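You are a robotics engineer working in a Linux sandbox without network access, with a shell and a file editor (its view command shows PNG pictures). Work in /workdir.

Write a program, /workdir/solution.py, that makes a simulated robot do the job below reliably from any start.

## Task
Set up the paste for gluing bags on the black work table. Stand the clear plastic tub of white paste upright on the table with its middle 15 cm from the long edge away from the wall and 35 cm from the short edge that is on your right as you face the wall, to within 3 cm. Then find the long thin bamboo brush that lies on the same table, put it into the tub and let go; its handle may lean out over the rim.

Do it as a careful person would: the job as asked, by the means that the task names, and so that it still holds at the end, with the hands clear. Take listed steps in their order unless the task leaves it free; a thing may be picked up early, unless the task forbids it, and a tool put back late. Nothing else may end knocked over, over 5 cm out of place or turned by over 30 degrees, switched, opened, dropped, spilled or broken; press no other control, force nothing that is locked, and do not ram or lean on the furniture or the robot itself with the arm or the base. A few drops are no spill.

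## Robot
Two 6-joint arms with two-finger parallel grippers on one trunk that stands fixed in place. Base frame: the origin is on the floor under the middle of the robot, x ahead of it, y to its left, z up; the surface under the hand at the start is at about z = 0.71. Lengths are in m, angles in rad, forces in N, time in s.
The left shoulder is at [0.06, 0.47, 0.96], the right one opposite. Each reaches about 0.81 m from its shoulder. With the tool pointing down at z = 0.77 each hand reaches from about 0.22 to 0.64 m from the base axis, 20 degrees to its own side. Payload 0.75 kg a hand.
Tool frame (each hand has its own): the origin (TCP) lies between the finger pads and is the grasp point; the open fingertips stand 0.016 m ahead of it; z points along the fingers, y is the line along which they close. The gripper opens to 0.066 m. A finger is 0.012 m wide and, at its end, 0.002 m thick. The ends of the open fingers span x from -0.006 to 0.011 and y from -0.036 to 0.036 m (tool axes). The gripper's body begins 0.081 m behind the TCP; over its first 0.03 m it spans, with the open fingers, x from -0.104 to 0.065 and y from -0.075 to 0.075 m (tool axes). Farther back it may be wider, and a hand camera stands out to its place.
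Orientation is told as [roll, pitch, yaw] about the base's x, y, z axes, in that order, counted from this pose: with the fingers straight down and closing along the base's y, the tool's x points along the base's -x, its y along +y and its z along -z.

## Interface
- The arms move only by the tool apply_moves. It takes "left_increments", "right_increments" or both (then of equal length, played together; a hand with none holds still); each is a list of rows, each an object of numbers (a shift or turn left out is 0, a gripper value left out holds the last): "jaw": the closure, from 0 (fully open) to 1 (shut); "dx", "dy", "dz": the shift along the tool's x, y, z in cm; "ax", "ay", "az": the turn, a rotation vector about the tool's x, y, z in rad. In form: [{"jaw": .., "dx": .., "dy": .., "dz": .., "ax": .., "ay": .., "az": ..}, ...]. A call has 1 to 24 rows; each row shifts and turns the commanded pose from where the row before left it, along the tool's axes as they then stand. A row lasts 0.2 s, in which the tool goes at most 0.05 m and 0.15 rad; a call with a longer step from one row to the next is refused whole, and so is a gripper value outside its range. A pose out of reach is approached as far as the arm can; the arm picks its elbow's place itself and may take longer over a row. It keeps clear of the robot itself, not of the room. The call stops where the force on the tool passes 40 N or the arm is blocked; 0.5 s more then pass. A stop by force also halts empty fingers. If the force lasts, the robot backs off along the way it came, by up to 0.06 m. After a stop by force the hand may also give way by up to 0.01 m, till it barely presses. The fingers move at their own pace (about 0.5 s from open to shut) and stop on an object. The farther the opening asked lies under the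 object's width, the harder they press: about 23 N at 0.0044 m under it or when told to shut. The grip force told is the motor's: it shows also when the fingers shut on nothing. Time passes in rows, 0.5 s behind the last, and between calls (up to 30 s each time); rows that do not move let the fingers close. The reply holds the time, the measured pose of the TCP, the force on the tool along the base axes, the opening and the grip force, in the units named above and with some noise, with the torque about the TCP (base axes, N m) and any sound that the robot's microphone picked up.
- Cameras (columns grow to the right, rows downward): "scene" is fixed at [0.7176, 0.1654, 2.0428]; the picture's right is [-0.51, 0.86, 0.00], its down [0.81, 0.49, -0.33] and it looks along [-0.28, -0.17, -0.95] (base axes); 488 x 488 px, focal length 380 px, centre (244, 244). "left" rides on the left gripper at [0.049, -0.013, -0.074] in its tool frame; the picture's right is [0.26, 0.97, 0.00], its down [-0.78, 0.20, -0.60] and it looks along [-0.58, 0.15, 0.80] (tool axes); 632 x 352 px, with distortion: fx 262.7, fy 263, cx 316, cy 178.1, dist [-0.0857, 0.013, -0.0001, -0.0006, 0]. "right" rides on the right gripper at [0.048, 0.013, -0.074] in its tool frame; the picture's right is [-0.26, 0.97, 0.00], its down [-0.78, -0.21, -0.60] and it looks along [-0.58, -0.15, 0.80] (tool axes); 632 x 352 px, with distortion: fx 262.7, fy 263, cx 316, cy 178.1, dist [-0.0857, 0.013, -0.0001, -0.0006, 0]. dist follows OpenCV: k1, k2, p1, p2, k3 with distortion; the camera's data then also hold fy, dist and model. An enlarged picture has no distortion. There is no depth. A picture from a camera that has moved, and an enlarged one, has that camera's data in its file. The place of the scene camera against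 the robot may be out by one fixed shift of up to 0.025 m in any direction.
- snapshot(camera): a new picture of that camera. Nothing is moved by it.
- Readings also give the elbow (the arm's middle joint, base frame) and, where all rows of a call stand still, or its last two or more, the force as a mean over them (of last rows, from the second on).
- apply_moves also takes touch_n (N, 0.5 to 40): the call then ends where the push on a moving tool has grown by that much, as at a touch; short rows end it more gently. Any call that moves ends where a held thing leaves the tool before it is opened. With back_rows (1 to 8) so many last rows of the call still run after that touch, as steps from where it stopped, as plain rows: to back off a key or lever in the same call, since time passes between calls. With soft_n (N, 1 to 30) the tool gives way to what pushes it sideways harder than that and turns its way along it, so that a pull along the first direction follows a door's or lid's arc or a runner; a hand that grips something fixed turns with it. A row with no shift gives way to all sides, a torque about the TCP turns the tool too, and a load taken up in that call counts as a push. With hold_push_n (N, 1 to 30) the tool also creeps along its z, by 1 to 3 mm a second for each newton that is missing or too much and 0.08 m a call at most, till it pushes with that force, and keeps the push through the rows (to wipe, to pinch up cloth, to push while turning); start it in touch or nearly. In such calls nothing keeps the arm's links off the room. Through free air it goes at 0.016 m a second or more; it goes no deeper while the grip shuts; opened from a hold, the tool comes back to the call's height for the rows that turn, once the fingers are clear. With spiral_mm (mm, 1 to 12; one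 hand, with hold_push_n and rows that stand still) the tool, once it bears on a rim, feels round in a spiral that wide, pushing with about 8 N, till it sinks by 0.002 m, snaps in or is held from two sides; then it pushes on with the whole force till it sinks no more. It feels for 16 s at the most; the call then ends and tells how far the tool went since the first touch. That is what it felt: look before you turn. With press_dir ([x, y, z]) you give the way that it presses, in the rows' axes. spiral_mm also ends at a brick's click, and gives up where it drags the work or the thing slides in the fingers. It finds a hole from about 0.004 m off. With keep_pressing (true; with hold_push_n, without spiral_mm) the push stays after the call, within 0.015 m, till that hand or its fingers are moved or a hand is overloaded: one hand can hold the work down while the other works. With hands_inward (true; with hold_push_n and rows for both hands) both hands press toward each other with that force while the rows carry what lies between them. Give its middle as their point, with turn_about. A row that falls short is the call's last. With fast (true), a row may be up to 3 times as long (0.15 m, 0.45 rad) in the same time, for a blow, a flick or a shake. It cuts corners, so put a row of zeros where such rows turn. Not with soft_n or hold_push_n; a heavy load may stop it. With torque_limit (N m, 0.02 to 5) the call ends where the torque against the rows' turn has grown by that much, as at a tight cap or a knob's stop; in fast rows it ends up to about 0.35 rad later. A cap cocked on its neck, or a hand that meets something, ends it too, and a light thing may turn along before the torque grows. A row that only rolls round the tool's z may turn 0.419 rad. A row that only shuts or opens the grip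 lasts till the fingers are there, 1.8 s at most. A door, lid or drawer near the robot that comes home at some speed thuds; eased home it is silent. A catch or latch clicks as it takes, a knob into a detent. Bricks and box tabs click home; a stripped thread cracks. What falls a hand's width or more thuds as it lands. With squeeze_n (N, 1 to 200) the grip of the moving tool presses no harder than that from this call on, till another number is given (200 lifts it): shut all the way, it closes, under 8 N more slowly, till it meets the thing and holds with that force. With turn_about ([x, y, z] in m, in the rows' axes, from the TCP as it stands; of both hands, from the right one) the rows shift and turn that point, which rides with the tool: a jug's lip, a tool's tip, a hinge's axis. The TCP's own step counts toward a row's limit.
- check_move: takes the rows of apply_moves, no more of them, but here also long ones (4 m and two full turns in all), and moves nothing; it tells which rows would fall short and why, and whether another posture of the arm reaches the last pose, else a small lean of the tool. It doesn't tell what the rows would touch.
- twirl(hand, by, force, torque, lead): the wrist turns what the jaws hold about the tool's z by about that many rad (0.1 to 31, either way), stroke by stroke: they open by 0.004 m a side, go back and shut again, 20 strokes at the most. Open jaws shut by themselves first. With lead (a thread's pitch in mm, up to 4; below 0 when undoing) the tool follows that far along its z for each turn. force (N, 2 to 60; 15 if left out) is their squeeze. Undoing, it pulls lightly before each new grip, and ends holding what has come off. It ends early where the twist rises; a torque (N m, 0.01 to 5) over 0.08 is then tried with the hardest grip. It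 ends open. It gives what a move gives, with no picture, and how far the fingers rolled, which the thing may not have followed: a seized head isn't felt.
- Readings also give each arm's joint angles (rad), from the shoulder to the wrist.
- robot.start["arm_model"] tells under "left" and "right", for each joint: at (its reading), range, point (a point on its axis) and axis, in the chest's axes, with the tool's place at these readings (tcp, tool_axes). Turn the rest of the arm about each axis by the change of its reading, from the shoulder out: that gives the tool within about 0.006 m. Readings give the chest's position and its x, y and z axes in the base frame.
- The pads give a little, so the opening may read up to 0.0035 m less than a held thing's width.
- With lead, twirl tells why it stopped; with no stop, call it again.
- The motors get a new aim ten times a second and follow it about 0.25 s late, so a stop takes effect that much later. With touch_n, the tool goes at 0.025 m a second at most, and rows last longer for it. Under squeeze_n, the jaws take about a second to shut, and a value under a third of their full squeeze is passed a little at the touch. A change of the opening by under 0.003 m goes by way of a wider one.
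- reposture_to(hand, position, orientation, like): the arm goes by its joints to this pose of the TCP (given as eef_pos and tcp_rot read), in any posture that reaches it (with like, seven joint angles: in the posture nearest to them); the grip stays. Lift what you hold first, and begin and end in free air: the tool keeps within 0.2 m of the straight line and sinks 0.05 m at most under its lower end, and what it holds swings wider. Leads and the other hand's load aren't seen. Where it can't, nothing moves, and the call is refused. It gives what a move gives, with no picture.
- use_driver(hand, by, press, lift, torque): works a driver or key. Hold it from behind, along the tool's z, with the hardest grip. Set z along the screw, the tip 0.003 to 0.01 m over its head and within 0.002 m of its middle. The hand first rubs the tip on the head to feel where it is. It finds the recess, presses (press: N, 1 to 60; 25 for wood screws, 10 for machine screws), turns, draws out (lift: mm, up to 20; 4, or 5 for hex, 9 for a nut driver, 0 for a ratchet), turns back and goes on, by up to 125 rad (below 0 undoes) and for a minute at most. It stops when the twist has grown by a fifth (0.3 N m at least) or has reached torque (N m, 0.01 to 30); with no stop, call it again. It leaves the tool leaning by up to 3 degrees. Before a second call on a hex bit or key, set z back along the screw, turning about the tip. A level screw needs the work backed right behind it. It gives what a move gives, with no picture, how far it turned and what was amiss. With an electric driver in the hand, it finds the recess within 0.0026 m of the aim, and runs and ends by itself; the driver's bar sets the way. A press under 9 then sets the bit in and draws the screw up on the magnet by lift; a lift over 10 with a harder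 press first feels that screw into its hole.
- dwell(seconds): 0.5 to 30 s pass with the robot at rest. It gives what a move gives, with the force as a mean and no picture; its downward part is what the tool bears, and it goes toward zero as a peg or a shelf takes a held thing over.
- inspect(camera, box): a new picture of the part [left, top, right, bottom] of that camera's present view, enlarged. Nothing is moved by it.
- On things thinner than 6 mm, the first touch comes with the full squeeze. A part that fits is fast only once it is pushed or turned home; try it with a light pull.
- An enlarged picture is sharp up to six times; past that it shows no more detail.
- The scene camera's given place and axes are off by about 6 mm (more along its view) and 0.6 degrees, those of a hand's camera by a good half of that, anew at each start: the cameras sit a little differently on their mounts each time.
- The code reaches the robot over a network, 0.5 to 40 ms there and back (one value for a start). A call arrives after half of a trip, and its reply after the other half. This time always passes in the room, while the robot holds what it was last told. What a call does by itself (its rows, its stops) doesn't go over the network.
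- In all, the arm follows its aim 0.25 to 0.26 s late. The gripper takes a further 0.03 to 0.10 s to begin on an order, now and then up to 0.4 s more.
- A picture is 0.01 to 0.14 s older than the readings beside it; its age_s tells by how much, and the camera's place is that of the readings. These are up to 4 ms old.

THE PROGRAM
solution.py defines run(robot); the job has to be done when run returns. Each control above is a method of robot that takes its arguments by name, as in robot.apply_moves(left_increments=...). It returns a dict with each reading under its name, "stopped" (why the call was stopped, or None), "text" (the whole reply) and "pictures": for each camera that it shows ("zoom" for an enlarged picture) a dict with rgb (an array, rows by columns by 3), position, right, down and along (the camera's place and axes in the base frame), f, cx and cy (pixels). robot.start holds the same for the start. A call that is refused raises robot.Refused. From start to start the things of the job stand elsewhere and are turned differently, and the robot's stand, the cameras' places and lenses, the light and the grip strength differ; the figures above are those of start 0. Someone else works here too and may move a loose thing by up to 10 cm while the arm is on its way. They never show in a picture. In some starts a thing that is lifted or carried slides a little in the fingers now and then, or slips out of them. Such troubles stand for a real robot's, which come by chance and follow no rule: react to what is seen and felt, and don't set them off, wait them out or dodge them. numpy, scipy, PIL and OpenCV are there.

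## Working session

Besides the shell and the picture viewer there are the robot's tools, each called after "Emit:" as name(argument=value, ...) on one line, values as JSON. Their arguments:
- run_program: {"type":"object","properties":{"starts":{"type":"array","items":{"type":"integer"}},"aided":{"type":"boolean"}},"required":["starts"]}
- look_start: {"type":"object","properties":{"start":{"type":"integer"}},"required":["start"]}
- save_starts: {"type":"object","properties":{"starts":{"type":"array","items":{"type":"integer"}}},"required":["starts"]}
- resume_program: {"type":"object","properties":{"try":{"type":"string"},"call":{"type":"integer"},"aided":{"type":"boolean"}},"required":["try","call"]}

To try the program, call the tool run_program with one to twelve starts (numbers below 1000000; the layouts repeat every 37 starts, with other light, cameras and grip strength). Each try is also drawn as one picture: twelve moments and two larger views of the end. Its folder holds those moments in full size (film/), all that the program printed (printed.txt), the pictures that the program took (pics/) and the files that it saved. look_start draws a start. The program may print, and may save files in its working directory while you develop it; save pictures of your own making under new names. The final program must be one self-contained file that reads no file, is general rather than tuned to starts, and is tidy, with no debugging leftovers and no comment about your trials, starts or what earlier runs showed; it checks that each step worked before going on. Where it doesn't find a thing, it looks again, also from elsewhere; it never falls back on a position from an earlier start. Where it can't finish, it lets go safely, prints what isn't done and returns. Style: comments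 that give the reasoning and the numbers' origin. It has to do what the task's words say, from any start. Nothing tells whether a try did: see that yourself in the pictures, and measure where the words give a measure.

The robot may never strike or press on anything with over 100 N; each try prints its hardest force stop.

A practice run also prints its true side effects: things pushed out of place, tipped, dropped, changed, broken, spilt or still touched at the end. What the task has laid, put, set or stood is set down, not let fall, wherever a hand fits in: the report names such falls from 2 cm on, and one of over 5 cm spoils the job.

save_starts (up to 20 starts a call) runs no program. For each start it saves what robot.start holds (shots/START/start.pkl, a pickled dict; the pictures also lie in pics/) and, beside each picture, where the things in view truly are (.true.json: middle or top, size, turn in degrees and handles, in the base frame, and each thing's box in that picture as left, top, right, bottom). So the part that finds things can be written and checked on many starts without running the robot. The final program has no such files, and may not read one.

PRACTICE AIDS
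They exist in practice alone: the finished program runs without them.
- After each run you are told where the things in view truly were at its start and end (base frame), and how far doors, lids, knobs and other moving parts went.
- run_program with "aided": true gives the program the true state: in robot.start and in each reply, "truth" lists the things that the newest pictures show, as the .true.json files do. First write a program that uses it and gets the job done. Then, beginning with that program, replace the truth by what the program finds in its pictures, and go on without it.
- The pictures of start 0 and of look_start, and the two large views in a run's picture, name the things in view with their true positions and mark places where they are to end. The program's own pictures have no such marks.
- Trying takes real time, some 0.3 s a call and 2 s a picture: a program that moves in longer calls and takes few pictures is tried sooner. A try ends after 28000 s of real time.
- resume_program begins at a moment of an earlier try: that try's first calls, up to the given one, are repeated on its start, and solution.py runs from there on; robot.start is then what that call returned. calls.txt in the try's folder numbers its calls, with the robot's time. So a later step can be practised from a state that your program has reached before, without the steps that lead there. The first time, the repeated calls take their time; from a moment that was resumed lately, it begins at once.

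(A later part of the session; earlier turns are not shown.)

```bash
cd /workdir; cat src/60_job.py
```

```text
# --------------------------------------------------------------------------
# The job
# --------------------------------------------------------------------------

ROUNDS = 20                     # the job takes three if nothing goes amiss
TUB_WALL = (0.001, 0.012)       # what the opening reads with a wall between the pads; empty it reads 0
HANDLE = (0.003, 0.016)         # ... and with the handle


class Job:
    def __init__(self, robot):
        self.robot = robot
        readings = dict(robot.start)
        self.arms = [Arm(robot, side, readings) for side in ("left", "right")]
        self.table = None
        self.camera_shift = np.zeros(3)     # what the scene camera's given place is known to be out by
        self.agreement = 0.06               # how far a hand may see a thing from where that camera does
        self.paper = None
        self.found_by_hand = []
        self.tub_moves = 0
        self.brush_laid = False
        self.missing = "nothing is done"

    @property
    def goal(self):
        middle = self.table.point(TABLE_HALF[0] - GOAL_FROM_RIGHT, GOAL_FROM_FRONT - TABLE_HALF[1])
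        return Frame(middle, self.table.along)

    # ---- Looking over the table ----

    def scene(self):
        return View(self.robot.snapshot(camera="scene")["pictures"]["scene"]).moved(self.camera_shift)

    def close_up(self, view, point, radius):
        """An enlarged picture of the scene camera's view round a point."""
        half = min(radius * view.f[0] / np.linalg.norm(point - view.position), view.size.min() / 2)
        corner = np.clip(view.project(point) - half, 0, view.size - 2 * half)
        box = [int(v) for v in np.r_[corner, corner + 2 * half]]
        return View(self.robot.inspect(camera="scene", box=box)["pictures"]["zoom"]).moved(self.camera_shift)

    def search_by_hand(self, locate):
        """Tries `locate(view, tcp)` on pictures that the hands take from high over the table's front."""
        for arm in self.arms:
            found = None
            for swing in (-0.7, 0.0, 0.7):
                outward = swing - 0.5 * np.sign(arm.shoulder[1])
                arm.move(Pose.facing(arm.shoulder + 0.33 * heading(outward) + 0.05 * UP, outward))
                found = locate(arm.look(), arm.pose.point)
                if found:
                    break
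            arm.park()
            if found:
                self.found_by_hand.append(found)
                return found
        return None

    def locate_table(self):
        view = self.scene()
        found = find_table(view)
        if found is None:
            # The parked arms may hide an edge from this camera: look again with them drawn aside.
            for arm in self.arms:
                arm.move(arm.home.shifted((0.0, 1.6 * arm.home.point[1], 0.0)).shifted((0.1, 0, 0)))
            found = find_table(self.scene())
        if found is None:
            raise Trouble("the table's front and right edges can't be seen")
        self.table, self.camera_shift[2] = found

    def locate_tub(self, view, tcp=None):
        for rough in search_paste(view, self.table, TABLE_HALF, np.radians(np.arange(0, 180, 10))):
            picture = self.close_up(view, rough.point(0, 0, RIM_HEIGHT / 2), 0.17) if tcp is None else view
            # Paste that has run to one end is a square patch, 2 cm off the middle.
            sighting = (sight_tub(picture, around(rough, 0.01), tcp)
                        or sight_tub(picture, around(rough, 0.025) + around(rough.turned(np.pi / 2), 0.025), tcp))
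            if sighting:
                return sighting.tub
        return None

    def locate_brush(self, tub, view, tcp=None):
        plane = self.table.shifted(BRUSH_RADIUS * UP)
        line = search_wood(view, plane, TABLE_HALF + 0.02, np.radians(np.arange(0, 180, 4)), 0.004)
        if line is None:
            return None
        if tcp is None:
            view = self.close_up(view, line.middle, 0.2)
        traced = trace_wood(view, line)
        return traced and rest_of_brush(view, traced[0], tub)

    def survey(self):
        """The frames of the tub and the brush, by the scene camera or else by the hands' cameras."""
        for arm in self.arms:
            arm.park()
        if self.table is None:
            self.locate_table()
        view = self.scene()
        self.paper = view, whiteness(view, self.table, TABLE_HALF)
        tub = self.locate_tub(view) or self.search_by_hand(self.locate_tub)
        if tub is None:
            raise Trouble("the tub can't be found standing on the table")
        return tub, self.locate_brush(tub, view) or self.search_by_hand(partial(self.locate_brush, tub))

    def paper_under(self, points):
        """Whether the last survey showed paper or card (0.75 as white) on the table under each of these points."""
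        view, white = self.paper
        ground = np.c_[points[:, :2], np.full(len(points), TABLE_Z)]
        on_table = (np.abs(self.table.local(ground)[:, :2]) < TABLE_HALF).all(1)
        return on_table & (view.sample(white, ground[None])[0][0] > 0.65)

    def align_camera(self, surveyed, seen):
        """Takes a hand's first sight of a thing as the measure of the scene camera's error.

        Gives that shift. If it is more than the cameras explain, the thing was moved meanwhile;
        but what shows again after a new survey is the camera's error after all.
        """
        shift = (seen.middle - surveyed.middle) * (1, 1, 0) * (surveyed not in self.found_by_hand)
        if np.linalg.norm(shift) > self.agreement:
            self.agreement = np.inf
            raise Trouble("a thing isn't where the scene camera showed it")
        self.agreement = 0.03
        self.camera_shift += shift
        self.table = self.table.shifted(shift)
        return shift

    # ---- Looking from a hand ----

    def see_tub(self, arm, guess, window, tilt):
        """The tub within `window` of a guess, and the hand's error of tilt, from the last one known."""
        view = arm.look().moved(rotvec=tilt, about=arm.pose.point)
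        rough = search_paste(view, guess, (window, window), np.radians(np.arange(-15, 16, 7.5)))
        sighting = sight_tub(view, rough + around(guess, 0.02), arm.pose.point)
        if sighting is None or np.linalg.norm((sighting.tub.middle - guess.middle)[:2]) > window:
            raise Trouble("the tub isn't where it was")
        return sighting.tub, tilt + sighting.tilt

    def see_brush(self, arm, guess, window, tilt):
        tcp = arm.pose.point
        sighting = sight_brush(arm.look().moved(rotvec=tilt, about=tcp), guess, window, tcp)
        # Seen at a slant, its ends tell its place along itself less well than it shows across.
        if sighting is None or (np.abs(guess.local(sighting[0].middle)[:2]) > (window + 0.012, window)).any():
            raise Trouble("the brush isn't where it was")
        return sighting[0], tilt + sighting[1]

    # ---- The tub ----

    def move_tub(self, tub, brush, goal):
        for arm, grip in tub_plans(self.arms, tub, brush, goal):
            look = arm.drawn_in(tub_look(grip.on(tub), tub))
            if arm.can_follow(look, grip.on(tub), grip.on(farthest_leg(arm, grip, tub, goal))):
                break
        else:
            raise Trouble("no hand can reach the tub")
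        arm.move(look, opening=FULL_OPENING)
        seen, tilt = self.see_tub(arm, tub, 0.08, np.zeros(3))
        goal = goal.shifted(self.align_camera(tub, seen))
        # Someone may move the tub at any time, so the way down is made in stages with a look at each.
        arm.move(grip.on(seen).tilted(-tilt).backed(0.055), step=0.025)
        near, tilt = self.see_tub(arm, seen, 0.025, tilt)
        end = farthest_leg(arm, grip, near, goal.shifted(near.middle - seen.middle))
        if end is None:
            raise Trouble(f"the {arm.side} hand can't bring the tub any nearer")
        arm.settle(grip.on(near).tilted(-tilt))
        self.see_tub(arm, near, 0.035, tilt)        # so little of it shows that this is only good to 3 cm
        self.tub_moves += 1
        self.carry_tub(arm, end.middle - near.middle)

    def carry_tub(self, arm, way):
        start = arm.pose
        try:
            arm.grip(0)
            self.check_hold(arm, TUB_WALL, "tub")
            # Low, so that a slip does no harm; 25 mm keeps a sagging far end off the table.
            lifted = start.shifted(0.025 * UP)
            arm.settle(lifted, tolerance=0.008)
            self.check_hold(arm, TUB_WALL, "tub")
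            arm.move(arm.aim.shifted(way), step=0.02)
            arm.settle(lifted.shifted(way), tolerance=0.005)
            self.check_hold(arm, TUB_WALL, "tub")
        finally:
            # Wherever the carry ended, the tub is set down there before the fingers open: by feel,
            # since it may have slid in them, and a push on its overhanging wall would tip it.
            height = arm.pose.point[2] - start.point[2]
            if arm.opening > TUB_WALL[0] and height > 0.005:
                arm.touch_down(height + 0.025, -UP)     # the joints' friction takes up the first 2 cm
            arm.grip(0.05)

    # ---- The brush ----

    def gap_to_way(self, brush, tub):
        """How near the tub comes to the brush on its way to the goal."""
        way = (self.goal.middle - tub.middle) * (1, 1, 0)
        return min(gap_to_tub(brush_points(brush), tub.shifted(share * way)) for share in np.linspace(0, 1, 8))

    def places_aside(self, tub):
        """Places for the brush on the bare table beside the goal, with room for the hand to take it again."""
        places = [Frame(self.goal.point(along, across, BRUSH_RADIUS), way * self.table.across)
                  for along, across, way in product((0.21, 0.26, -0.21, -0.26), (0.03, 0.08), (1, -1))]
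        return [place for place in places
                if self.gap_to_way(place, tub) > 0.07 and not self.paper_under(brush_points(place)).any()
                and brush_points(place)[:, 0].min() > BENCH_FRONT + 0.04]

    def in_the_way(self, brush, tub, placed):
        """Whether the tub, if it lands a little off, might meet the brush or keep the hand from it."""
        nearer = placed.shifted(GOAL_TOLERANCE / 2 * unit((brush.middle - placed.middle) * (1, 1, 0)))
        return self.gap_to_way(brush, tub) < 2 * MARGIN or not self.plans(brush, nearer)

    def plans(self, brush, tub, ends=None):
        if ends is None:
            ends = [brush_in_tub(tub), brush_in_tub(tub.turned(np.pi))]
        return brush_plans(self.arms, brush, tub, ends, self.paper_under)

    def take_brush(self, brush, plans):
        """Grips the brush by the first plan that the robot can follow.

        Gives the plan's arm, grip and end, where the brush was seen, and the scene camera's correction.
        """
        for arm, taking, laying, end in plans[:20]:
            look = arm.drawn_in(brush_look(taking.on(brush), brush))
            if arm.can_follow(look, taking.on(brush), laying.on(end)):
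                break
        else:
            raise Trouble("no hand can reach the brush")
        arm.move(look, opening=FULL_OPENING)
        seen, tilt = self.see_brush(arm, brush, 0.07, np.zeros(3))
        shift = self.align_camera(brush, seen)
        arm.move(arm.drawn_in(taking.on(seen).tilted(-tilt).backed(0.10)), taking.on(seen).tilted(-tilt).backed(0.045),
                 step=0.025, opening=BRUSH_OPENING)
        near, _ = self.see_brush(arm, seen, 0.02, tilt)
        near = near.shifted(-seen.local(near.middle)[0] * near.along)    # the first sight of its ends is the better
        grasp = taking.on(near).tilted(-tilt)
        # On the table, the last bit is felt for. Up on the tub there is room for a deeper, safer grip.
        flat = brush.middle[2] < TABLE_Z + 3 * BRUSH_RADIUS
        deeper = 0.0 if flat else 0.006
        arm.settle(grasp.backed(0.012 if flat else -deeper))
        self.see_brush(arm, near, 0.012, tilt)
        self.brush_laid = False
        try:
            if flat:
                # The handle is only 11 mm high: feel for the table, and again with the fingers nearly shut.
                arm.touch_down(0.014, grasp.axes[:, 2])
                arm.grip(0.02)
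                arm.touch_down(0.006, grasp.axes[:, 2])
            arm.grip(0)
            self.check_hold(arm, HANDLE, "brush")
        except Trouble:
            arm.grip(BRUSH_OPENING)
            raise
        return arm, laying.backed(-deeper), end.shifted(shift), near, shift

    def carry_brush(self, arm, pose):
        """Rises straight till even a sloping brush's tip clears everything, and goes over to a pose."""
        rise = max(ABOVE_ALL + 0.01 - arm.pose.point[2], 0)
        arm.move(arm.drawn_in(arm.aim.shifted(rise * UP)), step=0.02)
        self.check_hold(arm, HANDLE, "brush")
        arm.move(pose, step=0.03)
        self.check_hold(arm, HANDLE, "brush")

    def set_down_brush(self, arm, pose):
        """Lowers the brush the last bit in a loose grip, and lets go.

        The hand's slope is only known to some degrees. Held with 3 N, the brush turns between the
        pads till it bears at both ends; held fast, its handle would tip the light tub.
        """
        arm.grip(0, squeeze=3)
        try:
            arm.settle(pose)
        except Trouble:
            # Once it bears, it may slide up between the fingers, and the robot stops as if it were lost.
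            if arm.pose.point[2] > pose.point[2] + 0.012:
                raise
        arm.grip(0.03)

    def lay_aside(self, arm, grip, tub, taken_at):
        """Lays the brush at the handiest free place, or else back where it was."""
        ends = [grip.on(end) for end in self.places_aside(tub) if arm.reaches(grip.on(end))]
        end = max(ends, default=taken_at,
                  key=lambda e: min(gap_to_tub(e.place(HAND_AT_BRUSH), tub), 0.1) - 0.01 * strain(arm, e))
        self.carry_brush(arm, arm.drawn_in(end.shifted((ABOVE_ALL - end.point[2]) * UP)))
        arm.move(end.shifted(0.025 * UP), step=0.02)
        self.set_down_brush(arm, end.shifted(0.003 * UP))

    def lay_in_tub(self, arm, grip, tub):
        def pose(tub, tilt, height):
            # 5 degrees steeper than it will rest, so that the tip and not the handle touches first.
            rest = grip.on(brush_in_tub(tub)).tilted(np.radians(5) * tub.across - tilt)
            # On a way down that slants by 18 degrees the tub's near end stays in view beyond the fingers.
            return rest.shifted(height * (UP + np.tan(np.radians(18)) * tub.along))

        def look_and_dip(tub, tilt):
            arm.move(arm.drawn_in(pose(tub, tilt, 0.12)), step=0.015)
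            tub, tilt = self.see_tub(arm, tub, 0.035, tilt)
            arm.move(pose(tub, tilt, 0.10), pose(tub, tilt, 0.05), step=0.015)
            self.check_hold(arm, HANDLE, "brush")
            return tub, tilt

        # The tip passes the rim at a height of 0.07. A slide in the fingers may lower it by 4 cm, so it
        # comes over the rim at 0.145, and the grip is loosened at 0.05, before it can bear on the floor.
        self.carry_brush(arm, arm.drawn_in(pose(tub, 0, 0.145)))
        seen, tilt = look_and_dip(tub, np.zeros(3))
        try:
            seen, tilt = self.see_tub(arm, seen, 0.025, tilt)
        except Trouble:
            # From so near, the rim may show only against paper or floor. Then a look from above decides.
            seen, tilt = look_and_dip(seen, tilt)
        self.brush_laid = True      # from this height on, even a slip only lets it sink to its rest
        self.set_down_brush(arm, pose(seen, tilt, 0.003))

    def move_brush(self, brush, tub, plans, into_tub):
        arm, grip, end, brush, shift = self.take_brush(brush, plans)
        tub = tub.shifted(shift).towards(end.along)
        out = way_out(brush, tub)
        taken_at = arm.pose.shifted(out)
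        try:
            if out.any():
                arm.move(arm.aim.shifted(out + 0.03 * UP), step=0.01)
                arm.settle(taken_at.shifted(0.02 * UP), tolerance=0.008)
            if into_tub:
                self.lay_in_tub(arm, grip, tub)
        finally:
            if HANDLE[0] < arm.opening < HANDLE[1]:
                self.lay_aside(arm, grip, tub, taken_at)

    @staticmethod
    def check_hold(arm, openings, name):
        if not openings[0] < arm.opening < openings[1]:
            raise Trouble(f"the {name} isn't in the {arm.side} hand")

    # ---- The rounds ----

    def round(self):
        """Looks, and does the step that is due. True if the look shows the job done."""
        tub, brush = self.survey()
        placed = tub.shifted((self.goal.middle - tub.middle) * (1, 1, 0))
        miss = np.linalg.norm(placed.middle - tub.middle)
        inside = brush is not None and lies_in(brush, tub)
        # Aim for half the tolerance; but a tub within it by more than the 5 mm of measuring is left
        # alone once the brush is in, or if three moves have come no nearer.
        if miss > (GOAL_TOLERANCE - 0.006 if inside or self.tub_moves >= 3 else GOAL_TOLERANCE / 2):
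            self.missing = "the tub isn't at its place" + ("" if inside else ", and the brush isn't in it")
            in_the_way = brush and not inside and self.in_the_way(brush, tub, placed)
            plans = in_the_way and self.plans(brush, tub, self.places_aside(tub))
            if plans:
                self.move_brush(brush, tub, plans, into_tub=False)
            else:
                self.move_tub(tub, brush, self.goal)
            return False
        if inside and self.brush_laid:
            print(f"Done: the tub stands {1000 * miss:.0f} mm from its place, with the brush in it.")
            return True
        self.missing = "the brush isn't laid in the tub"
        self.brush_laid = inside        # one that fell in gets one try at being laid properly
        if brush is None:
            raise Trouble("the brush can't be found")
        plans = self.plans(brush, tub)
        away = tub.shifted(0.1 * np.sign((tub.middle - brush.middle) @ self.table.along) * self.table.along)
        if not plans and not inside and self.plans(brush, away, self.places_aside(away)):
            self.move_tub(tub, brush, away)     # the brush is too near to it for the hand
        else:
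            self.move_brush(brush, tub, plans, into_tub=True)
        return False


def around(frame, step):
    """The frame and eight more round it."""
    return [frame.shifted((x, y, 0)) for x in (0, -step, step) for y in (0, -step, step)]


def run(robot):
    job = Job(robot)
    for _ in range(ROUNDS):
        try:
            if job.round():
                return
        except (Trouble, robot.Refused) as trouble:
            print(f"Looking again: {trouble}.")
    for arm in job.arms:
        try:
            arm.park()
        except Trouble as trouble:
            print(f"Not parked: {trouble}.")
    print(f"Not done: {job.missing}.")
```

```bash
cd /workdir; ls runs | tail -20; cat runs/015_start47/trace.txt | head -150; cat dev/build.sh
```

```text
013_start51
013_start52
013_start53
013_start54
014_start54
014_start55
014_start56
014_start58
014_start59
014_start60
014_start61
014_start62
015_start33
015_start40
015_start41
015_start44
015_start47
015_start55
015_start61
015_start62
#1 apply t=1.9 l [0.1224, 0.2175, 1.017] o=0.066 F=[3.5, -13.6, 2.2]
#2 apply t=3.9 r [0.1235, -0.2163, 1.0198] o=0.066 F=[3.2, 12.3, 2.9]
#3 snaps scene
#4 snaps scene
#5 inspe
#6 inspe
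    survey tub [0.5679 0.1938 0.71  ] -134 off [-303.  -70.] brush (array([ 0.3003, -0.2055,  0.7157]), 135, 0)
FAULT goal [-0.053  -0.0516  0.    ]
#7 check every row is in reach
#8 apply t=13.0 l [0.589, 0.2958, 0.9206] o=0.066 F=[-19.4, 3.7, -1.9]
#9 snaps left
    see_tub [-23.  10.   1.] yaw 2.0 tilt [ 0.3 -1.1] at [0.5913 0.2031 0.7109]
#10 apply t=15.2 l [0.5365, 0.2561, 0.8305] o=0.066 F=[1.9, -0.1, 5.5]
#11 snaps left
    see_tub [-5. -5.  3.] yaw 0.1 tilt [ 0.  -2.4] at [0.5915 0.21   0.7139]
#12 apply t=17.4 l [0.5392, 0.2537, 0.7705] o=0.066 F=[-15.6, 6.0, 4.8]
#13 apply t=18.1 l [0.5454, 0.2522, 0.7692] o=0.066 F=[-16.8, 6.6, 4.8]
#14 snaps left
    see_tub [ 4.  2. -5.] yaw -0.4 tilt [ 0.1 -2.2] at [0.5899 0.2061 0.7089]
#15 apply t=19.8 l [0.5462, 0.2527, 0.769] o=0.0026 F=[-16.3, 6.4, 3.5] | T [0.584, 0.199, 0.746] y-135 t0 z0.71
#16 apply t=20.7 l [0.5402, 0.2544, 0.7705] o=0.0026 F=[3.4, -0.8, -8.7] | T [0.577, 0.201, 0.746] y-135 t1 z0.709
#17 apply t=21.6 l [0.5429, 0.2526, 0.7866] o=0.0026 F=[5.8, -1.0, -11.4] | T [0.58, 0.2, 0.763] y-135 t0 z0.727
#18 apply t=22.4 l [0.5451, 0.2517, 0.7952] o=0.0026 F=[11.9, -5.2, -8.5] | T [0.583, 0.198, 0.772] y-135 t1 z0.736
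#19 apply t=26.9 l [0.3388, -0.0636, 0.8168] o=0.0026 F=[-10.2, 22.4, 1.5] | T [0.38, -0.118, 0.788] y-134 t5 z0.742
#20 apply t=27.8 l [0.332, -0.0656, 0.7987] o=0.0026 F=[-3.5, 8.9, 3.7] | T [0.373, -0.119, 0.769] y-134 t3 z0.726
#21 apply t=28.5 l [0.3287, -0.0664, 0.7961] o=0.0026 F=[-0.2, -1.3, 3.7] | T [0.369, -0.121, 0.766] y-134 t3 z0.725
#22 apply t=33.8 l [0.3285, -0.0671, 0.7771] o=0.0026 F=[-5.8, 13.1, 7.4] push | T [0.368, -0.121, 0.747] y-134 t1 z0.709
#23 apply t=38.1 l [0.3288, -0.0674, 0.7764] o=0.0026 F=[-2.0, 5.6, 7.0] push | T [0.369, -0.122, 0.747] y-134 t1 z0.709
#24 apply t=39.0 l [0.3294, -0.0671, 0.7751] o=0.0495 F=[1.1, -1.8, 5.5] | T [0.369, -0.122, 0.745] y-134 t0 z0.71
#25 apply t=40.8 l [0.3167, -0.0471, 0.8475] o=0.0495 F=[0.4, 0.2, -9.7]
#26 apply t=45.1 l [0.1231, 0.2178, 1.0119] o=0.0656 F=[5.0, -13.1, 2.3]
#27 snaps scene
#28 inspe
#29 inspe
    survey tub [ 0.3797 -0.1216  0.71  ] -134 off [3. 9.] brush (array([ 0.3239, -0.1973,  0.7157]), 135, 0)
Looking again: no hand can reach the brush.
#30 snaps scene
#31 inspe
#32 inspe
    survey tub [ 0.3796 -0.1216  0.71  ] -134 off [3. 9.] brush (array([ 0.3239, -0.1974,  0.7157]), 135, 0)
Looking again: no hand can reach the brush.
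#33 snaps scene
#34 inspe
#35 inspe
    survey tub [ 0.3797 -0.1216  0.71  ] -134 off [3. 9.] brush (array([ 0.3239, -0.1973,  0.7157]), 135, 0)
Looking again: no hand can reach the brush.
#36 snaps scene
#37 inspe
#38 inspe
    survey tub [ 0.3797 -0.1216  0.71  ] -134 off [3. 9.] brush (array([ 0.3239, -0.1974,  0.7157]), 135, 0)
Looking again: no hand can reach the brush.
#39 snaps scene
#40 inspe
#41 inspe
    survey tub [ 0.3796 -0.1216  0.71  ] -134 off [3. 9.] brush (array([ 0.3239, -0.1974,  0.7157]), 135, 0)
Looking again: no hand can reach the brush.
#42 snaps scene
#43 inspe
#44 inspe
    survey tub [ 0.3797 -0.1216  0.71  ] -134 off [3. 9.] brush (array([ 0.3239, -0.1973,  0.7157]), 135, 0)
Looking again: no hand can reach the brush.
#45 snaps scene
#46 inspe
#47 inspe
    survey tub [ 0.3797 -0.1215  0.71  ] -134 off [3. 9.] brush (array([ 0.3239, -0.1973,  0.7157]), 135, 0)
Looking again: no hand can reach the brush.
#48 snaps scene
#49 inspe
#50 inspe
    survey tub [ 0.3796 -0.1215  0.71  ] -134 off [3. 9.] brush (array([ 0.3239, -0.1974,  0.7157]), 135, 0)
Looking again: no hand can reach the brush.
Not done: the brush isn't laid in the tub.
#!/bin/bash
cd /workdir
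if [ "$1" = spy ]; then cat src/*.py dev/spy.py $2 > solution.py; else cat src/*.py > solution.py; fi
python3 -c "import ast;ast.parse(open('solution.py').read())" && wc -l solution.py
```

```bash
cd /workdir; cat src/50_arm.py; cat dev/t_rest.py; cat dev/ed.py
```

```text
# --------------------------------------------------------------------------
# The arms
# --------------------------------------------------------------------------

TOOL_DOWN = np.diag([-1.0, 1.0, -1.0])   # the tool's axes (columns) at roll, pitch and yaw 0
FULL_OPENING = 0.066
FINGERTIP = 0.016          # ahead of the TCP
# From the arm model: the links' lengths, and the joints' ends less a reserve for corrections.
UPPER_ARM, FOREARM, WRIST_TO_TCP = 0.306, 0.300, 0.200
LOWEST_UPPER_ARM = 0.153   # its angle above the level, with the shoulder joint at its end
TWIST_LIMIT = 2.7          # the last joint turns 3.05 either way
BENCH_FRONT = 0.175        # the robot's own bench, 0.83 high, may overhang a corner of the table
ABOVE_ALL = 0.88           # a height of the TCP that clears that bench, the tub and the paper stacks


class Trouble(Exception):
    """A step did not work out, and the table has to be looked at anew."""


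class Pose:
    """A place of the TCP and the tool's axes as columns."""

    def __init__(self, point, axes):
        self.point, self.axes = np.array(point, float), axes

    @staticmethod
    def facing(point, yaw, lean=(0, 0, 0)):
        """Fingers down and the hand's camera looking along `yaw`, then leant by a rotation vector."""
        return Pose(point, turn(lean) @ turn(yaw * UP) @ TOOL_DOWN)

    def on(self, frame):
        """For a grip, which is a pose in a thing's own axes: the hand's pose with the thing at `frame`."""
        return Pose(frame.point(*self.point), frame.axes @ self.axes)

    def shifted(self, by):
        return Pose(self.point + by, self.axes)

    def backed(self, distance):
        return self.shifted(-distance * self.axes[:, 2])

    def tilted(self, rotvec):
        return Pose(self.point, turn(rotvec) @ self.axes)

    def place(self, points):
        return self.point + points @ self.axes.T

    def lean_and_yaw(self):
        axis = np.cross(-UP, self.axes[:, 2])
        lean = axis / np.sinc(np.arccos(np.clip(-self.axes[2, 2], -1, 1)) / np.pi)
        level = turn(-lean) @ self.axes @ TOOL_DOWN
        return lean, np.arctan2(level[1, 0], level[0, 0])


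def finger_points(opening, side, margin=0.0):
    """Points on one finger in tool axes: a wedge that is widest 55 mm behind the TCP."""
    points = []
    for z in np.linspace(FINGERTIP + margin, -0.055, 10):
        width, thickness = (np.interp(-z, (-FINGERTIP, 0.055), span) for span in ((0.007, 0.028), (0.002, 0.024)))
        points += [(x, side * (opening / 2 + y), z)
                   for x in np.linspace(-1, 1, 5) * (width + margin) for y in (-margin, thickness + margin)]
    return np.array(points)


def hand_points(opening):
    """Points about 1 cm apart on the parts of the hand that come near things, in tool axes.

    The outer measures are the given ones; the shapes between them are from pictures of the hand.
    """
    def face(x_span, half_y, z):
        return [(x, y, z) for x in np.linspace(*x_span, 6) for y in np.linspace(-half_y, half_y, 15)]

    return np.r_[finger_points(opening, -1), finger_points(opening, 1),
                 face((-0.025, 0.025), 0.075, -0.081),       # the fingers' rail
                 face((0.035, 0.065), 0.025, -0.066),        # the camera
                 face((-0.104, -0.04), 0.035, -0.098)]       # the box opposite to it


BRUSH_OPENING = 0.034       # 11 mm of room on either side of the handle
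HAND_AT_BRUSH = hand_points(BRUSH_OPENING)
HAND_AT_TUB = hand_points(FULL_OPENING)
MARGIN = 0.012              # between the hand and a thing that it must not touch


def meets_bench(pose):
    return pose.point[2] < ABOVE_ALL and pose.place(HAND_AT_TUB)[:, 0].min() < BENCH_FRONT + MARGIN


class Arm:
    """Moves one arm to poses in the base frame.

    The rows of a call go on from the last commanded pose, which the soft joints trail by up to
    a centimetre. So that pose is kept here as `aim`, and `settle` takes out what is left.
    """

    def __init__(self, robot, side, readings):
        self.robot, self.side, self.readings = robot, side, readings
        self.shoulder = np.add(robot.start["chest position"], robot.start["arm_model"][side]["point"][1])
        # Over the robot's own bench: clear of the room, and out of the scene camera's way.
        self.home = Pose.facing((0.12, 0.22 * np.sign(self.shoulder[1]), 1.02), 0.0)
        self.aim = self.pose

    @property
    def pose(self):
        axes = Rotation.from_euler("xyz", self.readings[self.side + "_tcp_rot"]).as_matrix() @ TOOL_DOWN
        return Pose(self.readings[self.side + "_eef_pos"], axes)

    @property
    def opening(self):
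        return self.readings[self.side + "_opening"]

    # ---- What the arm can reach ----

    def wrist(self, pose):
        return pose.backed(WRIST_TO_TCP).point - self.shoulder

    def azimuth(self, pose):
        x, y, _ = self.wrist(pose)
        return np.arctan2(y, x)

    def twist(self, pose):
        """About what the last joint reads in this pose."""
        return wrap(pose.lean_and_yaw()[1] - self.azimuth(pose))

    def forearm(self, pose, upper_arm_angle):
        elbow = UPPER_ARM * (np.cos(upper_arm_angle) * heading(self.azimuth(pose)) + np.sin(upper_arm_angle) * UP)
        return self.wrist(pose) - elbow

    def slack(self, pose):
        """How much farther out the wrist could go."""
        slope = np.arcsin(unit(self.wrist(pose))[2])
        return FOREARM - np.linalg.norm(self.forearm(pose, max(slope, LOWEST_UPPER_ARM)))

    def reaches(self, pose, reserve=0.015):
        wrist = self.wrist(pose)
        if self.slack(pose) < reserve or abs(self.twist(pose)) > TWIST_LIMIT or meets_bench(pose):
            return False
        angle = np.arcsin(unit(wrist)[2]) + np.arccos(np.linalg.norm(wrist) / (UPPER_ARM + FOREARM))
        # With the hand in line with the forearm, the wrist would have to spin to follow small moves.
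        return unit(self.forearm(pose, angle)) @ pose.axes[:, 2] < np.cos(0.25)

    def drawn_in(self, pose, reserve=0.015):
        """The pose, moved level toward the shoulder as far as it must be to be in reach."""
        for _ in range(3):
            pose = pose.shifted(min(self.slack(pose) - reserve, 0) * heading(self.azimuth(pose)))
        return pose

    def can_follow(self, *poses):
        reply = self.robot.check_move(**{self.side + "_increments": self.rows(poses, 1.0, 1.2)})
        return "would fall short" not in reply["text"]

    # ---- Moving ----

    def rows(self, poses, step, turn_step):
        """Rows along straight lines from the aim. The hand turns the way round that the last joint allows."""
        rows, start = [], self.aim
        for end in poses:
            first, last = (np.r_[p.point, p.lean_and_yaw()[0], self.azimuth(p) + self.twist(p)]
                           for p in (start, end))
            change = last - first
            angle = np.linalg.norm(change[3:6]) + abs(change[6])
            count = int(max(np.linalg.norm(change[:3]) / step, angle / turn_step)) + 1
            for state in np.linspace(first, last, count + 1)[1:]:
                pose = Pose.facing(state[:3], state[6], state[3:6])
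                shift = 100 * start.axes.T @ (pose.point - start.point)
                spin = Rotation.from_matrix(start.axes.T @ pose.axes).as_rotvec()
                rows.append(dict(zip(("dx", "dy", "dz", "ax", "ay", "az"), np.r_[shift, spin].tolist())))
                start = pose
        return rows

    def play(self, rows, **options):
        for first in range(0, len(rows), 24):
            try:
                reply = self.robot.apply_moves(**{self.side + "_increments": rows[first:first + 24]}, **options)
                self.readings.update(reply)
                stopped = reply["stopped"] or ("out of reach" if "out of reach" in reply["text"] else None)
            except self.robot.Refused as refusal:
                stopped = refusal
            if stopped:
                self.aim = self.pose
                raise Trouble(f"the {self.side} arm stopped: {stopped}")

    def move(self, *poses, step=0.04, opening=None):
        poses = [self.drawn_in(pose, 0.003) for pose in poses]
        rows = self.rows(poses, step, min(5 * step, 0.14))
        if opening is not None:
            rows[0]["jaw"] = 1 - opening / FULL_OPENING
        self.aim = poses[-1]
        self.play(rows)
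        # Friction and load explain up to 4 cm at long reach; more means that the arm was kept from its way.
        if np.linalg.norm(self.pose.point - self.aim.point) > 0.06:
            self.aim = self.pose
            raise Trouble(f"the {self.side} arm stayed short of its aim")

    def settle(self, pose, tolerance=0.003):
        """Adds what is missing to the aim, slowly, until the readings say that the tool is there."""
        for _ in range(4):
            missing = pose.point - self.pose.point
            spin = Rotation.from_matrix(pose.axes @ self.pose.axes.T).as_rotvec()
            if np.linalg.norm(missing) < tolerance and np.linalg.norm(spin) < 0.03:
                return
            self.move(self.aim.shifted(0.9 * missing).tilted(0.9 * spin), step=0.012)

    def grip(self, opening, squeeze=200):
        self.play([{"jaw": 1 - opening / FULL_OPENING}], squeeze_n=squeeze)

    def touch_down(self, distance, way):
        """Creeps up to that far this way, until the hand or its load bears on something with 2 N."""
        rows = round(distance / 0.0012)     # 3 mm a second for each missing newton, and 0.2 s a row
        self.play([{"dz": 0.0}] * rows, hold_push_n=2, press_dir=(way @ self.pose.axes).tolist())
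        self.aim = self.pose

    def look(self):
        view = View(self.robot.snapshot(camera=self.side)["pictures"][self.side])
        for side in (-1, 1):
            view.hide(self.pose.place(finger_points(self.opening, side, margin=0.003)))
        return view

    def park(self):
        """Backs the fingers out of whatever they are in, rises and goes home."""
        if np.linalg.norm(self.pose.point - self.home.point) < 0.03:
            return
        if self.pose.point[2] < ABOVE_ALL:
            clear = self.pose.backed(0.06)
            self.move(clear, clear.shifted(max(ABOVE_ALL - clear.point[2], 0) * UP), step=0.02)
        self.move(self.home, opening=FULL_OPENING)
exec(open('dev/common.py').read())
import re
src=open('src/40_brush.py').read().replace("    if min(errors, default=np.inf) > 0.03:","    LAST[:]=[(round(1000*(np.linalg.norm(t-b)-2*BRUSH_HALF)),round(1000*(b[2]-0.71)),round(1000*(t[2]-0.71))) for b,t in ways]+[('high',round(1000*(np.linalg.norm(high[1]-high[0])-2*BRUSH_HALF)),(tub.local(high)[:,:2]*1000).round(0).tolist())]\n    if min(errors, default=np.inf) > 0.03:")
LAST=[];exec(src)
class R:
    def __init__(s,L): s.L=L;s.start=L[0][2]
    def snapshot(s,camera): return s.L[s.c][2]
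    def inspect(s,camera,box):
        s.k+=1; return s.L[s.c+s.k][2]
for d in sorted(sum((glob.glob(f'runs/{a}*') for a in sys.argv[1:]),[])):
    L=pickle.load(open(d+'/log.pkl','rb'));r=R(L);job=Job(r)
    for c,(n,kw,rep) in enumerate(L):
        if n=='snapshot' and kw['camera']=='scene':
            r.c=c;r.k=0
            if job.table is None: job.locate_table(); continue
            T={t['name']:t for l in L[:c+3] for t in l[2].get('truth',[]) or []}
            b=T['bamboo paste brush']
            if b['centre'][2]<0.73: continue
            try:
                v=job.scene();tub=job.locate_tub(v);br=job.locate_brush(tub,v)
            except Exception as e: print(d,c,'err',e);continue
            print(d[5:],c,'true z',b['centre'][2],'found',br and br.middle[2].round(3),LAST)
def sub(path, old, new):
    s=open(path).read(); assert s.count(old)==1,(path,old,s.count(old)); open(path,'w').write(s.replace(old,new))
J='src/60_job.py';A='src/50_arm.py';T='src/30_tub.py';B='src/40_brush.py';P='src/55_plan.py'
```

```bash
cd /workdir; cat src/20_table.py src/30_tub.py src/40_brush.py
```

```text
# --------------------------------------------------------------------------
# Finding the table
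# --------------------------------------------------------------------------

def search_table(view):
    """The table-sized box whose outline best parts dark inside from light outside."""
    cell = 0.008
    half = TABLE_HALF / cell
    best_score, best = 0.0, None
    for yaw in np.radians(np.arange(0, 180, 1.5)):
        # The arms reach 0.8 m, so 1.3 m round a point ahead of the robot takes in any usable table.
        light, seen, points = view.flatten(view.light, Frame.level(0.5, 0, yaw), (1.3, 1.3), cell)
        seen = seen.astype(np.float32)
        score = np.zeros_like(light)
        for axis in (0, 1):
            step = np.eye(2)[axis]
            rise = slid(light, *(2 * step)) - slid(light, *(-2 * step))
            rise *= slid(seen, *(2 * step)) * slid(seen, *(-2 * step))
            run = int(2 * half[1 - axis]) | 1
            for side in (-1, 1):
                # Clipped, so that a long faint edge counts for more than a short glaring one.
                edge = cv2.boxFilter(np.clip(side * rise, -0.15, 0.6), -1, (1, run) if axis else (run, 1),
                                     normalize=False, borderType=cv2.BORDER_CONSTANT)
                score += slid(edge, *(side * half[axis] * step))
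        index = np.unravel_index(np.argmax(score), score.shape)
        if score[index] > best_score:
            best_score, best = score[index], Frame.level(*points[index][:2], yaw)
    return best


def find_table(view):
    """The table's frame and the error of the scene camera's height, or None.

    The frame's `across` points to the wall, so that `along` points to the right of someone who
    faces it. The robot can't stand in the wall: the long edge nearer to it is the open one.
    """
    table = search_table(view)
    if table is None:
        return None
    if table.across @ table.middle < 0:
        table = table.turned(np.pi)
    half = TABLE_HALF
    spots, normals = [], []
    for axis in (0, 1):
        for side in (-1, 1):
            for run in np.arange(0.08 - half[1 - axis], half[1 - axis] - 0.08, 0.008):  # not the round corners
                spots.append(side * half[axis] * np.eye(2)[axis] + run * np.eye(2)[1 - axis])
                normals.append(side * np.eye(2)[axis])
    spots, normals = np.array(spots), np.array(normals)
    state = np.r_[table.middle[:2], table.yaw, 0.0]
    for reach in (0.03, 0.015, 0.012):
        table, camera = Frame.level(*state[:3]), view.moved(shift=state[3] * UP)
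        steps = np.arange(-reach, reach + 1e-6, 0.001)
        probes = spots[:, None] + normals[:, None] * steps[:, None]
        grey, seen = camera.sample(view.rgb.mean(2), table.point(probes[..., 0], probes[..., 1]))
        rise = cv2.GaussianBlur(np.gradient(grey, axis=1), (9, 1), 1.5)
        at = steps[0] + 0.001 * peak_offset(rise, rise.argmax(1))
        good = seen.all(1) & (grey[:, -3:].mean(1) > 1.6 * grey[:, :3].mean(1))
        if good.sum() < 20:
            return None
        pixels = camera.project(table.point(*(spots + normals * at[:, None]).T))[good]

        def misfit(s):
            top = Frame.level(*s[:3])
            found = top.local(view.moved(shift=s[3] * UP).meet(pixels, top))[:, :2]
            # In units of 1.5 mm; the last term says that the camera's height is good to 25 mm.
            return np.r_[((found - spots[good]) * normals[good]).sum(1) / 0.0015, s[3] / 0.025]

        fit = least_squares(misfit, state, loss="cauchy", x_scale=0.01)
        state = fit.x
    agreeing = normals[good][np.abs(fit.fun[:-1]) < 2.5]
    # The goal is measured from the front and the right edge: 12 cm of each must really be seen.
    if (agreeing[:, 1] < 0).sum() < 15 or (agreeing[:, 0] > 0).sum() < 15:
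        return None
    return Frame.level(*state[:3]), state[3]


# --------------------------------------------------------------------------
# Finding the tub
# --------------------------------------------------------------------------

def whiteness(view, area, half):
    """The picture scaled from 0 (the bare table) to 1 (paste and paper), as found within an area."""
    light, seen, _ = view.flatten(view.light, area, half, 0.004)
    black, white = np.percentile(light[seen], (20, 95)) if seen.any() else (0.0, 1.0)
    return np.clip((view.light - black) / max(white - black, 0.5), 0, 1).astype(np.float32)


def search_paste(view, area, half, turns):
    """Rough frames of paste-sized white patches with dark round them, best first.

    Their middles lie within `half` of the area's, and their yaw is its yaw plus one of `turns`.
    """
    cell = 0.004
    layer = whiteness(view, area, np.add(half, 0.05)) - 0.5
    size = np.hypot(*half) + PASTE_HALF[0] + 0.02
    cells = PASTE_HALF / cell
    rows, columns = (int(1.8 * c) | 1 for c in cells)
    found = []
    for angle in turns:
        frame = area.turned(angle)
        white, seen, points = view.flatten(layer, frame.shifted(PASTE_HEIGHT * UP), (size, size), cell)
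        white *= seen       # what is hidden speaks neither for nor against
        sides = []
        for sign in (-1, 1):        # strips 14 mm outside the patch: past the smears, inside the rim
            sides.append(slid(cv2.blur(white, (columns, 3)), sign * (cells[0] + 3.5), 0))
            sides.append(slid(cv2.blur(white, (3, rows)), 0, sign * (cells[1] + 3.5)))
        score = cv2.blur(white, (columns, rows)) - 0.7 * np.mean(sides, 0) - 0.3 * np.max(sides, 0)
        score[(np.abs(area.local(points)[..., :2]) > half).any(-1)] = 0
        for _ in range(2):
            index = np.unravel_index(np.argmax(score), score.shape)
            found.append((score[index], frame.shifted(points[index] - frame.middle - PASTE_HEIGHT * UP)))
            score[np.linalg.norm(points - points[index], axis=-1) < 0.08] = 0
    distinct = []
    for score, frame in sorted(found, key=lambda f: -f[0]):
        if score > 0.25 and all(np.linalg.norm(frame.middle - d.middle) > 0.05 for d in distinct):
            distinct.append(frame)
    return distinct[:3]


class TubSighting:
    """The tub's frame as fitted to a picture by the bead of its rim and the edge of its paste.

    With `tcp`, the picture is a hand camera's, which truly is tilted by some degrees and some
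    millimetres higher or lower than read. That is solved for too: `tilt` is the hand's error,
    `view` the corrected camera, and `tub` lies to the read TCP as it does to the true one.
    """

    RIM, RIM_NORMALS = outline(RIM_HALF, 120)
    EDGE, EDGE_NORMALS = outline(PASTE_HALF + 0.002, 60)       # smears widen the paste by 2 mm
    IS_RIM = np.arange(180) < 120
    SPOTS = np.c_[np.r_[RIM, EDGE], np.where(IS_RIM, RIM_HEIGHT, PASTE_HEIGHT)]
    NORMALS = np.r_[RIM_NORMALS, EDGE_NORMALS]
    STEP = 0.0005
    REACH = 0.03

    def __init__(self, view, rough, tcp=None):
        self.given, self.pivot = view, np.zeros(3) if tcp is None else tcp
        # How far x, y, yaw, height and the two tilts may be from the rough frame (one sigma).
        self.spread = np.r_[0.02, 0.02, 0.15, (1e-5,) * 3 if tcp is None else (0.007, 0.06, 0.06)]
        self.first = np.r_[rough.middle[:2], rough.yaw, TABLE_Z, 0.0, 0.0]
        state = self.first
        for blurs in ((0.004, 0.003, 0.002), (0.002, 0.0015, 0.001), (0.001, 0.0005)):
            state = self.improve(state, blurs)
        self.view, self.tub = self.unpack(state)
        self.tilt = np.r_[state[4:], 0.0]
        response, visible, ground, _, _ = self.probe(state)
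        middle = response.shape[1] // 2
        fits = response[:, middle - 3:middle + 4].max(1) > 0.4
        self.score = fits.sum()
        # The bead only shows against what is clearly darker than the paste: not against paper or floor.
        edges = visible & ~self.IS_RIM
        rims = visible & self.IS_RIM & (ground < (np.median(ground[edges]) if edges.any() else 0) - 0.5)
        rim, edge = (fits[part].sum() / max(part.sum(), 10) for part in (rims, edges))
        self.shares = rim, edge, rims.sum(), edges.sum()
        self.agrees = rim > 0.7 and rim + edge > 1.15       # smears hide up to two thirds of the paste's edge

    def unpack(self, state):
        return self.given.moved(rotvec=(state[4], state[5], 0), about=self.pivot), Frame.level(*state[:4])

    def probe(self, state):
        """Looks sideways from each outline point: how much each spot there is like bead or edge (0 to 1)."""
        view, tub = self.unpack(state)
        points = tub.point(*self.SPOTS.T)
        outward = self.NORMALS @ np.array([tub.along, tub.across])
        tangent = np.cross(UP, outward)
        sideways = np.cross(tangent, points - view.position)
        sideways *= np.sign((sideways * outward).sum(1, keepdims=True))
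        sideways /= np.linalg.norm(sideways, axis=1, keepdims=True)
        flank = 7       # the bead is 2 mm thick: 3.5 mm to its side is background
        count = int(self.REACH / self.STEP) + flank
        probes = points[:, None] + sideways[:, None] * self.STEP * np.arange(-count, count + 1)[:, None]
        # Averaging 2 mm along the outline lowers the grain and blurs what only crosses it.
        samples = [view.sample(view.light, probes + d * tangent[:, None]) for d in (-0.002, 0, 0.002)]
        light, seen = cv2.GaussianBlur(np.mean([s[0] for s in samples], 0), (5, 1), 1.0), samples[1][1]
        inner, centre, outer = light[:, :-2 * flank], light[:, flank:-flank], light[:, 2 * flank:]
        # The bead is about a third brighter than the table, the paste three times as bright.
        response = np.where(self.IS_RIM[:, None], (centre - np.maximum(inner, outer)) / 0.12, (inner - outer) / 0.7)
        clear = seen[:, :-2 * flank] & seen[:, flank:-flank] & seen[:, 2 * flank:]
        middle = clear.shape[1] // 2
        return np.clip(response, 0, 1) * clear, clear[:, middle], np.maximum(inner, outer)[:, middle], points, sideways

    def improve(self, state, blurs):
        """A random search, ever narrower, for the state that lays most outline points on their like.

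        Smears and glints are stronger than the bead, so the best spot of each probe can't be trusted.
        """
        response, visible, _, points, sideways = self.probe(state)
        view = self.unpack(state)[0]
        slopes = []
        for k in range(6):
            camera, tub = self.unpack(state + 0.01 * self.spread * np.eye(6)[k])
            # The moved outline as the unmoved camera would have to see it.
            seen = (tub.point(*self.SPOTS.T) - camera.position) @ camera.axes.T @ view.axes + view.position
            slopes.append(((seen - points) * sideways).sum(1) / 0.01)
        slopes = np.array(slopes)[:, visible] / self.STEP
        response = response[visible]
        if len(response) < 12:
            return state
        weights = np.where(self.IS_RIM, 1.0, 0.7)[visible]
        random = np.random.default_rng(0)
        prior = (self.first - state) / self.spread
        # Start from states that keep the outline within about twice the first blur.
        stiffness = slopes @ slopes.T / len(response) / (2 * blurs[0] / self.STEP) ** 2
        mean, covariance = np.zeros(6), np.linalg.inv(np.eye(6) + 2 * stiffness)
        for blur in np.repeat(blurs, 3):
            width = int(2 * blur / self.STEP) | 1
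            soft = cv2.blur(cv2.dilate(response.astype(np.float32), np.ones((1, width // 2 | 1))), (width, 1))
            soft[:, [0, -1]] = 0
            trials = random.multivariate_normal(mean, covariance, 1500)
            index = np.clip(np.rint(trials @ slopes).astype(int) + soft.shape[1] // 2, 0, soft.shape[1] - 1)
            score = soft[np.arange(len(soft)), index] @ weights - 0.8 * ((trials - prior) ** 2).sum(1)
            best = trials[np.argsort(score)[-60:]]
            mean, covariance = best.mean(0), 0.8 * np.cov(best.T) + 0.3 * covariance
        return state + mean * self.spread


def sight_tub(view, rough_frames, tcp=None):
    """The best of the fits from these rough frames, or None if none agrees with the picture."""
    sightings = [TubSighting(view, rough, tcp) for rough in rough_frames]
    return max((s for s in sightings if s.agrees), key=lambda s: s.score, default=None)


def in_paste(points, tub):
    """Whether points lie over the tub's floor; the margin takes in its sloping walls' foot."""
    return (np.abs(tub.local(points)[..., :2]) < PASTE_HALF + 0.015).all(-1)


def gap_to_tub(points, tub):
    """The least distance of these points from the tub's walls, inside or outside."""
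    local = tub.local(points)
    share = np.clip(local[:, 2:] / RIM_HEIGHT, 0, 1)
    beyond = np.abs(local[:, :2]) - (PASTE_HALF + share * (RIM_HALF - PASTE_HALF))
    sideways = np.where((beyond > 0).all(1), np.hypot(*beyond.T), beyond.max(1))
    return np.hypot(sideways, np.maximum(local[:, 2] - RIM_HEIGHT, 0)).min()


# --------------------------------------------------------------------------
# Finding the brush. Its frame lies on its axis, half way along it, and points to the head.
# --------------------------------------------------------------------------

WOOD_CONTRAST = 0.15    # bamboo is warmer than table, paper and floor by about 0.5; grain is 0.05


def wood_contrast(warmth, cell):
    """How much warmer a strip along the rows' direction is than both of its sides.

    Being thin tells the bamboo from the yellow card, whatever the colour of the light.
    """
    strip = cv2.blur(warmth, (int(0.006 / cell) | 1, 3))
    gap = round(0.013 / cell)
    return strip - np.maximum(np.roll(strip, gap, 1), np.roll(strip, -gap, 1))


def search_wood(view, area, half, turns, cell):
    """The most bamboo-like line in the area's plane with its middle within `half` of the area's, or None."""
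    size = np.hypot(*half) + WOOD_LENGTH / 2
    run = int(WOOD_LENGTH / cell) | 1
    best_score, best = 0.05, None      # at least 5 cm of full contrast: more than the bag's slit
    for angle in turns:
        frame = area.turned(angle)
        warmth, seen, points = view.flatten(view.warmth, frame, (size, size), cell)
        seen = cv2.erode(seen.astype(np.uint8), np.ones((3, 3), np.uint8))
        wood = np.clip(wood_contrast(warmth, cell) / (2 * WOOD_CONTRAST), 0, 1) * seen
        score = cell * cv2.boxFilter(wood, -1, (1, run), normalize=False, borderType=cv2.BORDER_CONSTANT)
        score[(np.abs(area.local(points)[..., :2]) > half).any(-1)] = 0
        index = np.unravel_index(np.argmax(score), score.shape)
        if score[index] > best_score:
            best_score, best = score[index], frame.shifted(points[index] - frame.middle)
    return best


def trace_wood(view, line):
    """Follows the bamboo along a rough line. Gives its two ends and whether each is a true one.

    An end is not a true one where the bamboo leaves the picture or goes behind a finger.
    The ends lie in the line's plane, in the line's direction; None if there's too little bamboo.
    """
    cell = 0.001
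    for half_width in (0.026, 0.020, 0.020):
        warmth, seen, points = view.flatten(view.warmth, line, (0.26, half_width), cell)
        edge = 14                                # columns that have no neighbour on one side
        contrast = wood_contrast(warmth, cell)[:, edge:-edge]
        seen = seen[:, seen.shape[1] // 2 - 4:seen.shape[1] // 2 + 5].all(1)
        level = np.median(np.sort(contrast.max(1) * seen)[-50:])
        if level < WOOD_CONTRAST:
            return None
        wood = seen & (contrast.max(1) > 0.3 * level)      # through the tub's wall it has 0.4 of its contrast
        # Bridge glints, paste specks and the tub's rim, then keep the longest stretch.
        wood = cv2.morphologyEx(wood[:, None].astype(np.uint8), cv2.MORPH_CLOSE, np.ones((9, 1), np.uint8))
        count, labels = cv2.connectedComponents(wood)
        if count < 2:
            return None
        rows = np.flatnonzero(labels[:, 0] == 1 + np.argmax(np.bincount(labels[:, 0])[1:]))
        if len(rows) < 40:
            return None
        weight = np.maximum(contrast[rows] - 0.3 * level, 1e-6)
        offsets = (np.arange(contrast.shape[1]) - contrast.shape[1] // 2) * cell
        along = (rows - len(warmth) // 2) * cell
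        centre = np.polyval(np.polyfit(along, weight @ offsets / weight.sum(1), 1), along[[0, -1]])
        ends = line.point(along[[0, -1]], centre)
        line = Frame(ends.mean(0), ends[1] - ends[0], np.cross(line.normal, ends[1] - ends[0]))
    return ends, np.array([seen[max(rows[0] - 8, 0)], seen[min(rows[-1] + 8, len(seen) - 1)]])


def head_evidence(view, ends):
    """For each end of the bamboo, how strongly something thin goes on beyond it."""
    evidence = []
    for end, other in (ends, ends[::-1]):
        points = Frame(end, end - other).point(np.arange(0.005, HEAD_LENGTH - 0.008, 0.001)[:, None],
                                               np.arange(-0.014, 0.0141, 0.001)[None, :])
        colour = np.log(view.sample(view.rgb, points)[0] + 10)
        middle = colour[:, 11:18]
        differs = [np.abs(middle - side.mean(1, keepdims=True)).mean((1, 2))
                   for side in (colour[:, :5], colour[:, -5:])]
        evidence.append(np.minimum(*differs).mean())    # an edge behind it differs on one side only
    return evidence


def rest_of_brush(view, ends, tub):
    """The brush's frame from the bamboo's ends as they seem to lie on the table, or None.

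    A picture has no depth. But the brush lies flat, lies across the tub or leans on its rim,
    and of these ways only the true one gives it its known length.
    """
    butt, neck = ends if np.argmax(head_evidence(view, ends)) else ends[::-1]
    low = np.array([butt, neck + (neck - butt) * HEAD_LENGTH / WOOD_LENGTH])
    high = view.meet(view.project(low), tub.shifted((RIM_HEIGHT + BRUSH_RADIUS) * UP))
    steps = np.linspace(0, 1, 131)

    def within(line, half):
        return (np.abs(tub.local(np.linspace(*line, len(steps)))[:, :2]) < half).all(1)

    ways = [] if within(low, PASTE_HALF).any() else [low]
    over = within(high, RIM_HALF)
    if over[len(over) // 2] and not within(high, RIM_HALF - 0.012)[[0, -1]].any():     # an end may lie on the bead
        ways.append(high)
    for k in np.flatnonzero(over[1:] != over[:-1]):
        down = int(steps[k] < 0.5)          # the longer side of the rim goes down
        if over[k + down] == in_paste(low[down], tub):
            way = low.copy()
            way[1 - down] += (high - low)[1 - down] / abs(steps[k] - down)
            ways.append(way)
    errors = [abs(np.linalg.norm(tip - butt) - 2 * BRUSH_HALF) for butt, tip in ways]
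    if min(errors, default=np.inf) > 0.03:       # more is a partly hidden brush, or something else
        return None
    butt, tip = ways[np.argmin(errors)]
    return Frame((butt + tip) / 2, tip - butt)


def sight_brush(view, guess, window, tcp):
    """The brush's frame near a guess as a hand camera shows it, and the hand's error of tilt, or None.

    The error is known where both ends of the bamboo show: 1 degree changes its length by 6 mm.
    """
    line = search_wood(view, guess, (window + 0.03, window), np.radians(np.arange(-15, 16, 3)), 0.002)
    traced = line and trace_wood(view, line)
    if not traced:
        return None
    ends, true_ends = traced
    tilt = np.zeros(3)
    if true_ends.all():
        pixels = view.project(ends)

        def ends_at(angle):
            return view.moved(rotvec=angle * guess.across, about=tcp).meet(pixels, guess)

        angle = min(np.arange(-0.2, 0.2, 0.002), key=lambda a: np.hypot(
            (np.linalg.norm(np.subtract(*ends_at(a))) - WOOD_LENGTH) / 0.006, a / 0.06))
        ends, tilt = ends_at(angle), angle * guess.across
    along = unit(ends[1] - ends[0])
    if true_ends.any():
        middle = (ends + np.outer((BRUSH_HALF, -NECK), along))[true_ends].mean(0)
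    else:
        middle = ends[0] + along * ((guess.middle - ends[0]) @ along)
    return Frame(middle, along), tilt


def brush_points(brush):
    return brush.point(np.linspace(-BRUSH_HALF, BRUSH_HALF, 40))


def lies_in(brush, tub):
    tip = brush.point(BRUSH_HALF)
    return bool(in_paste(tip, tub)) and tip[2] < TABLE_Z + 0.02
```

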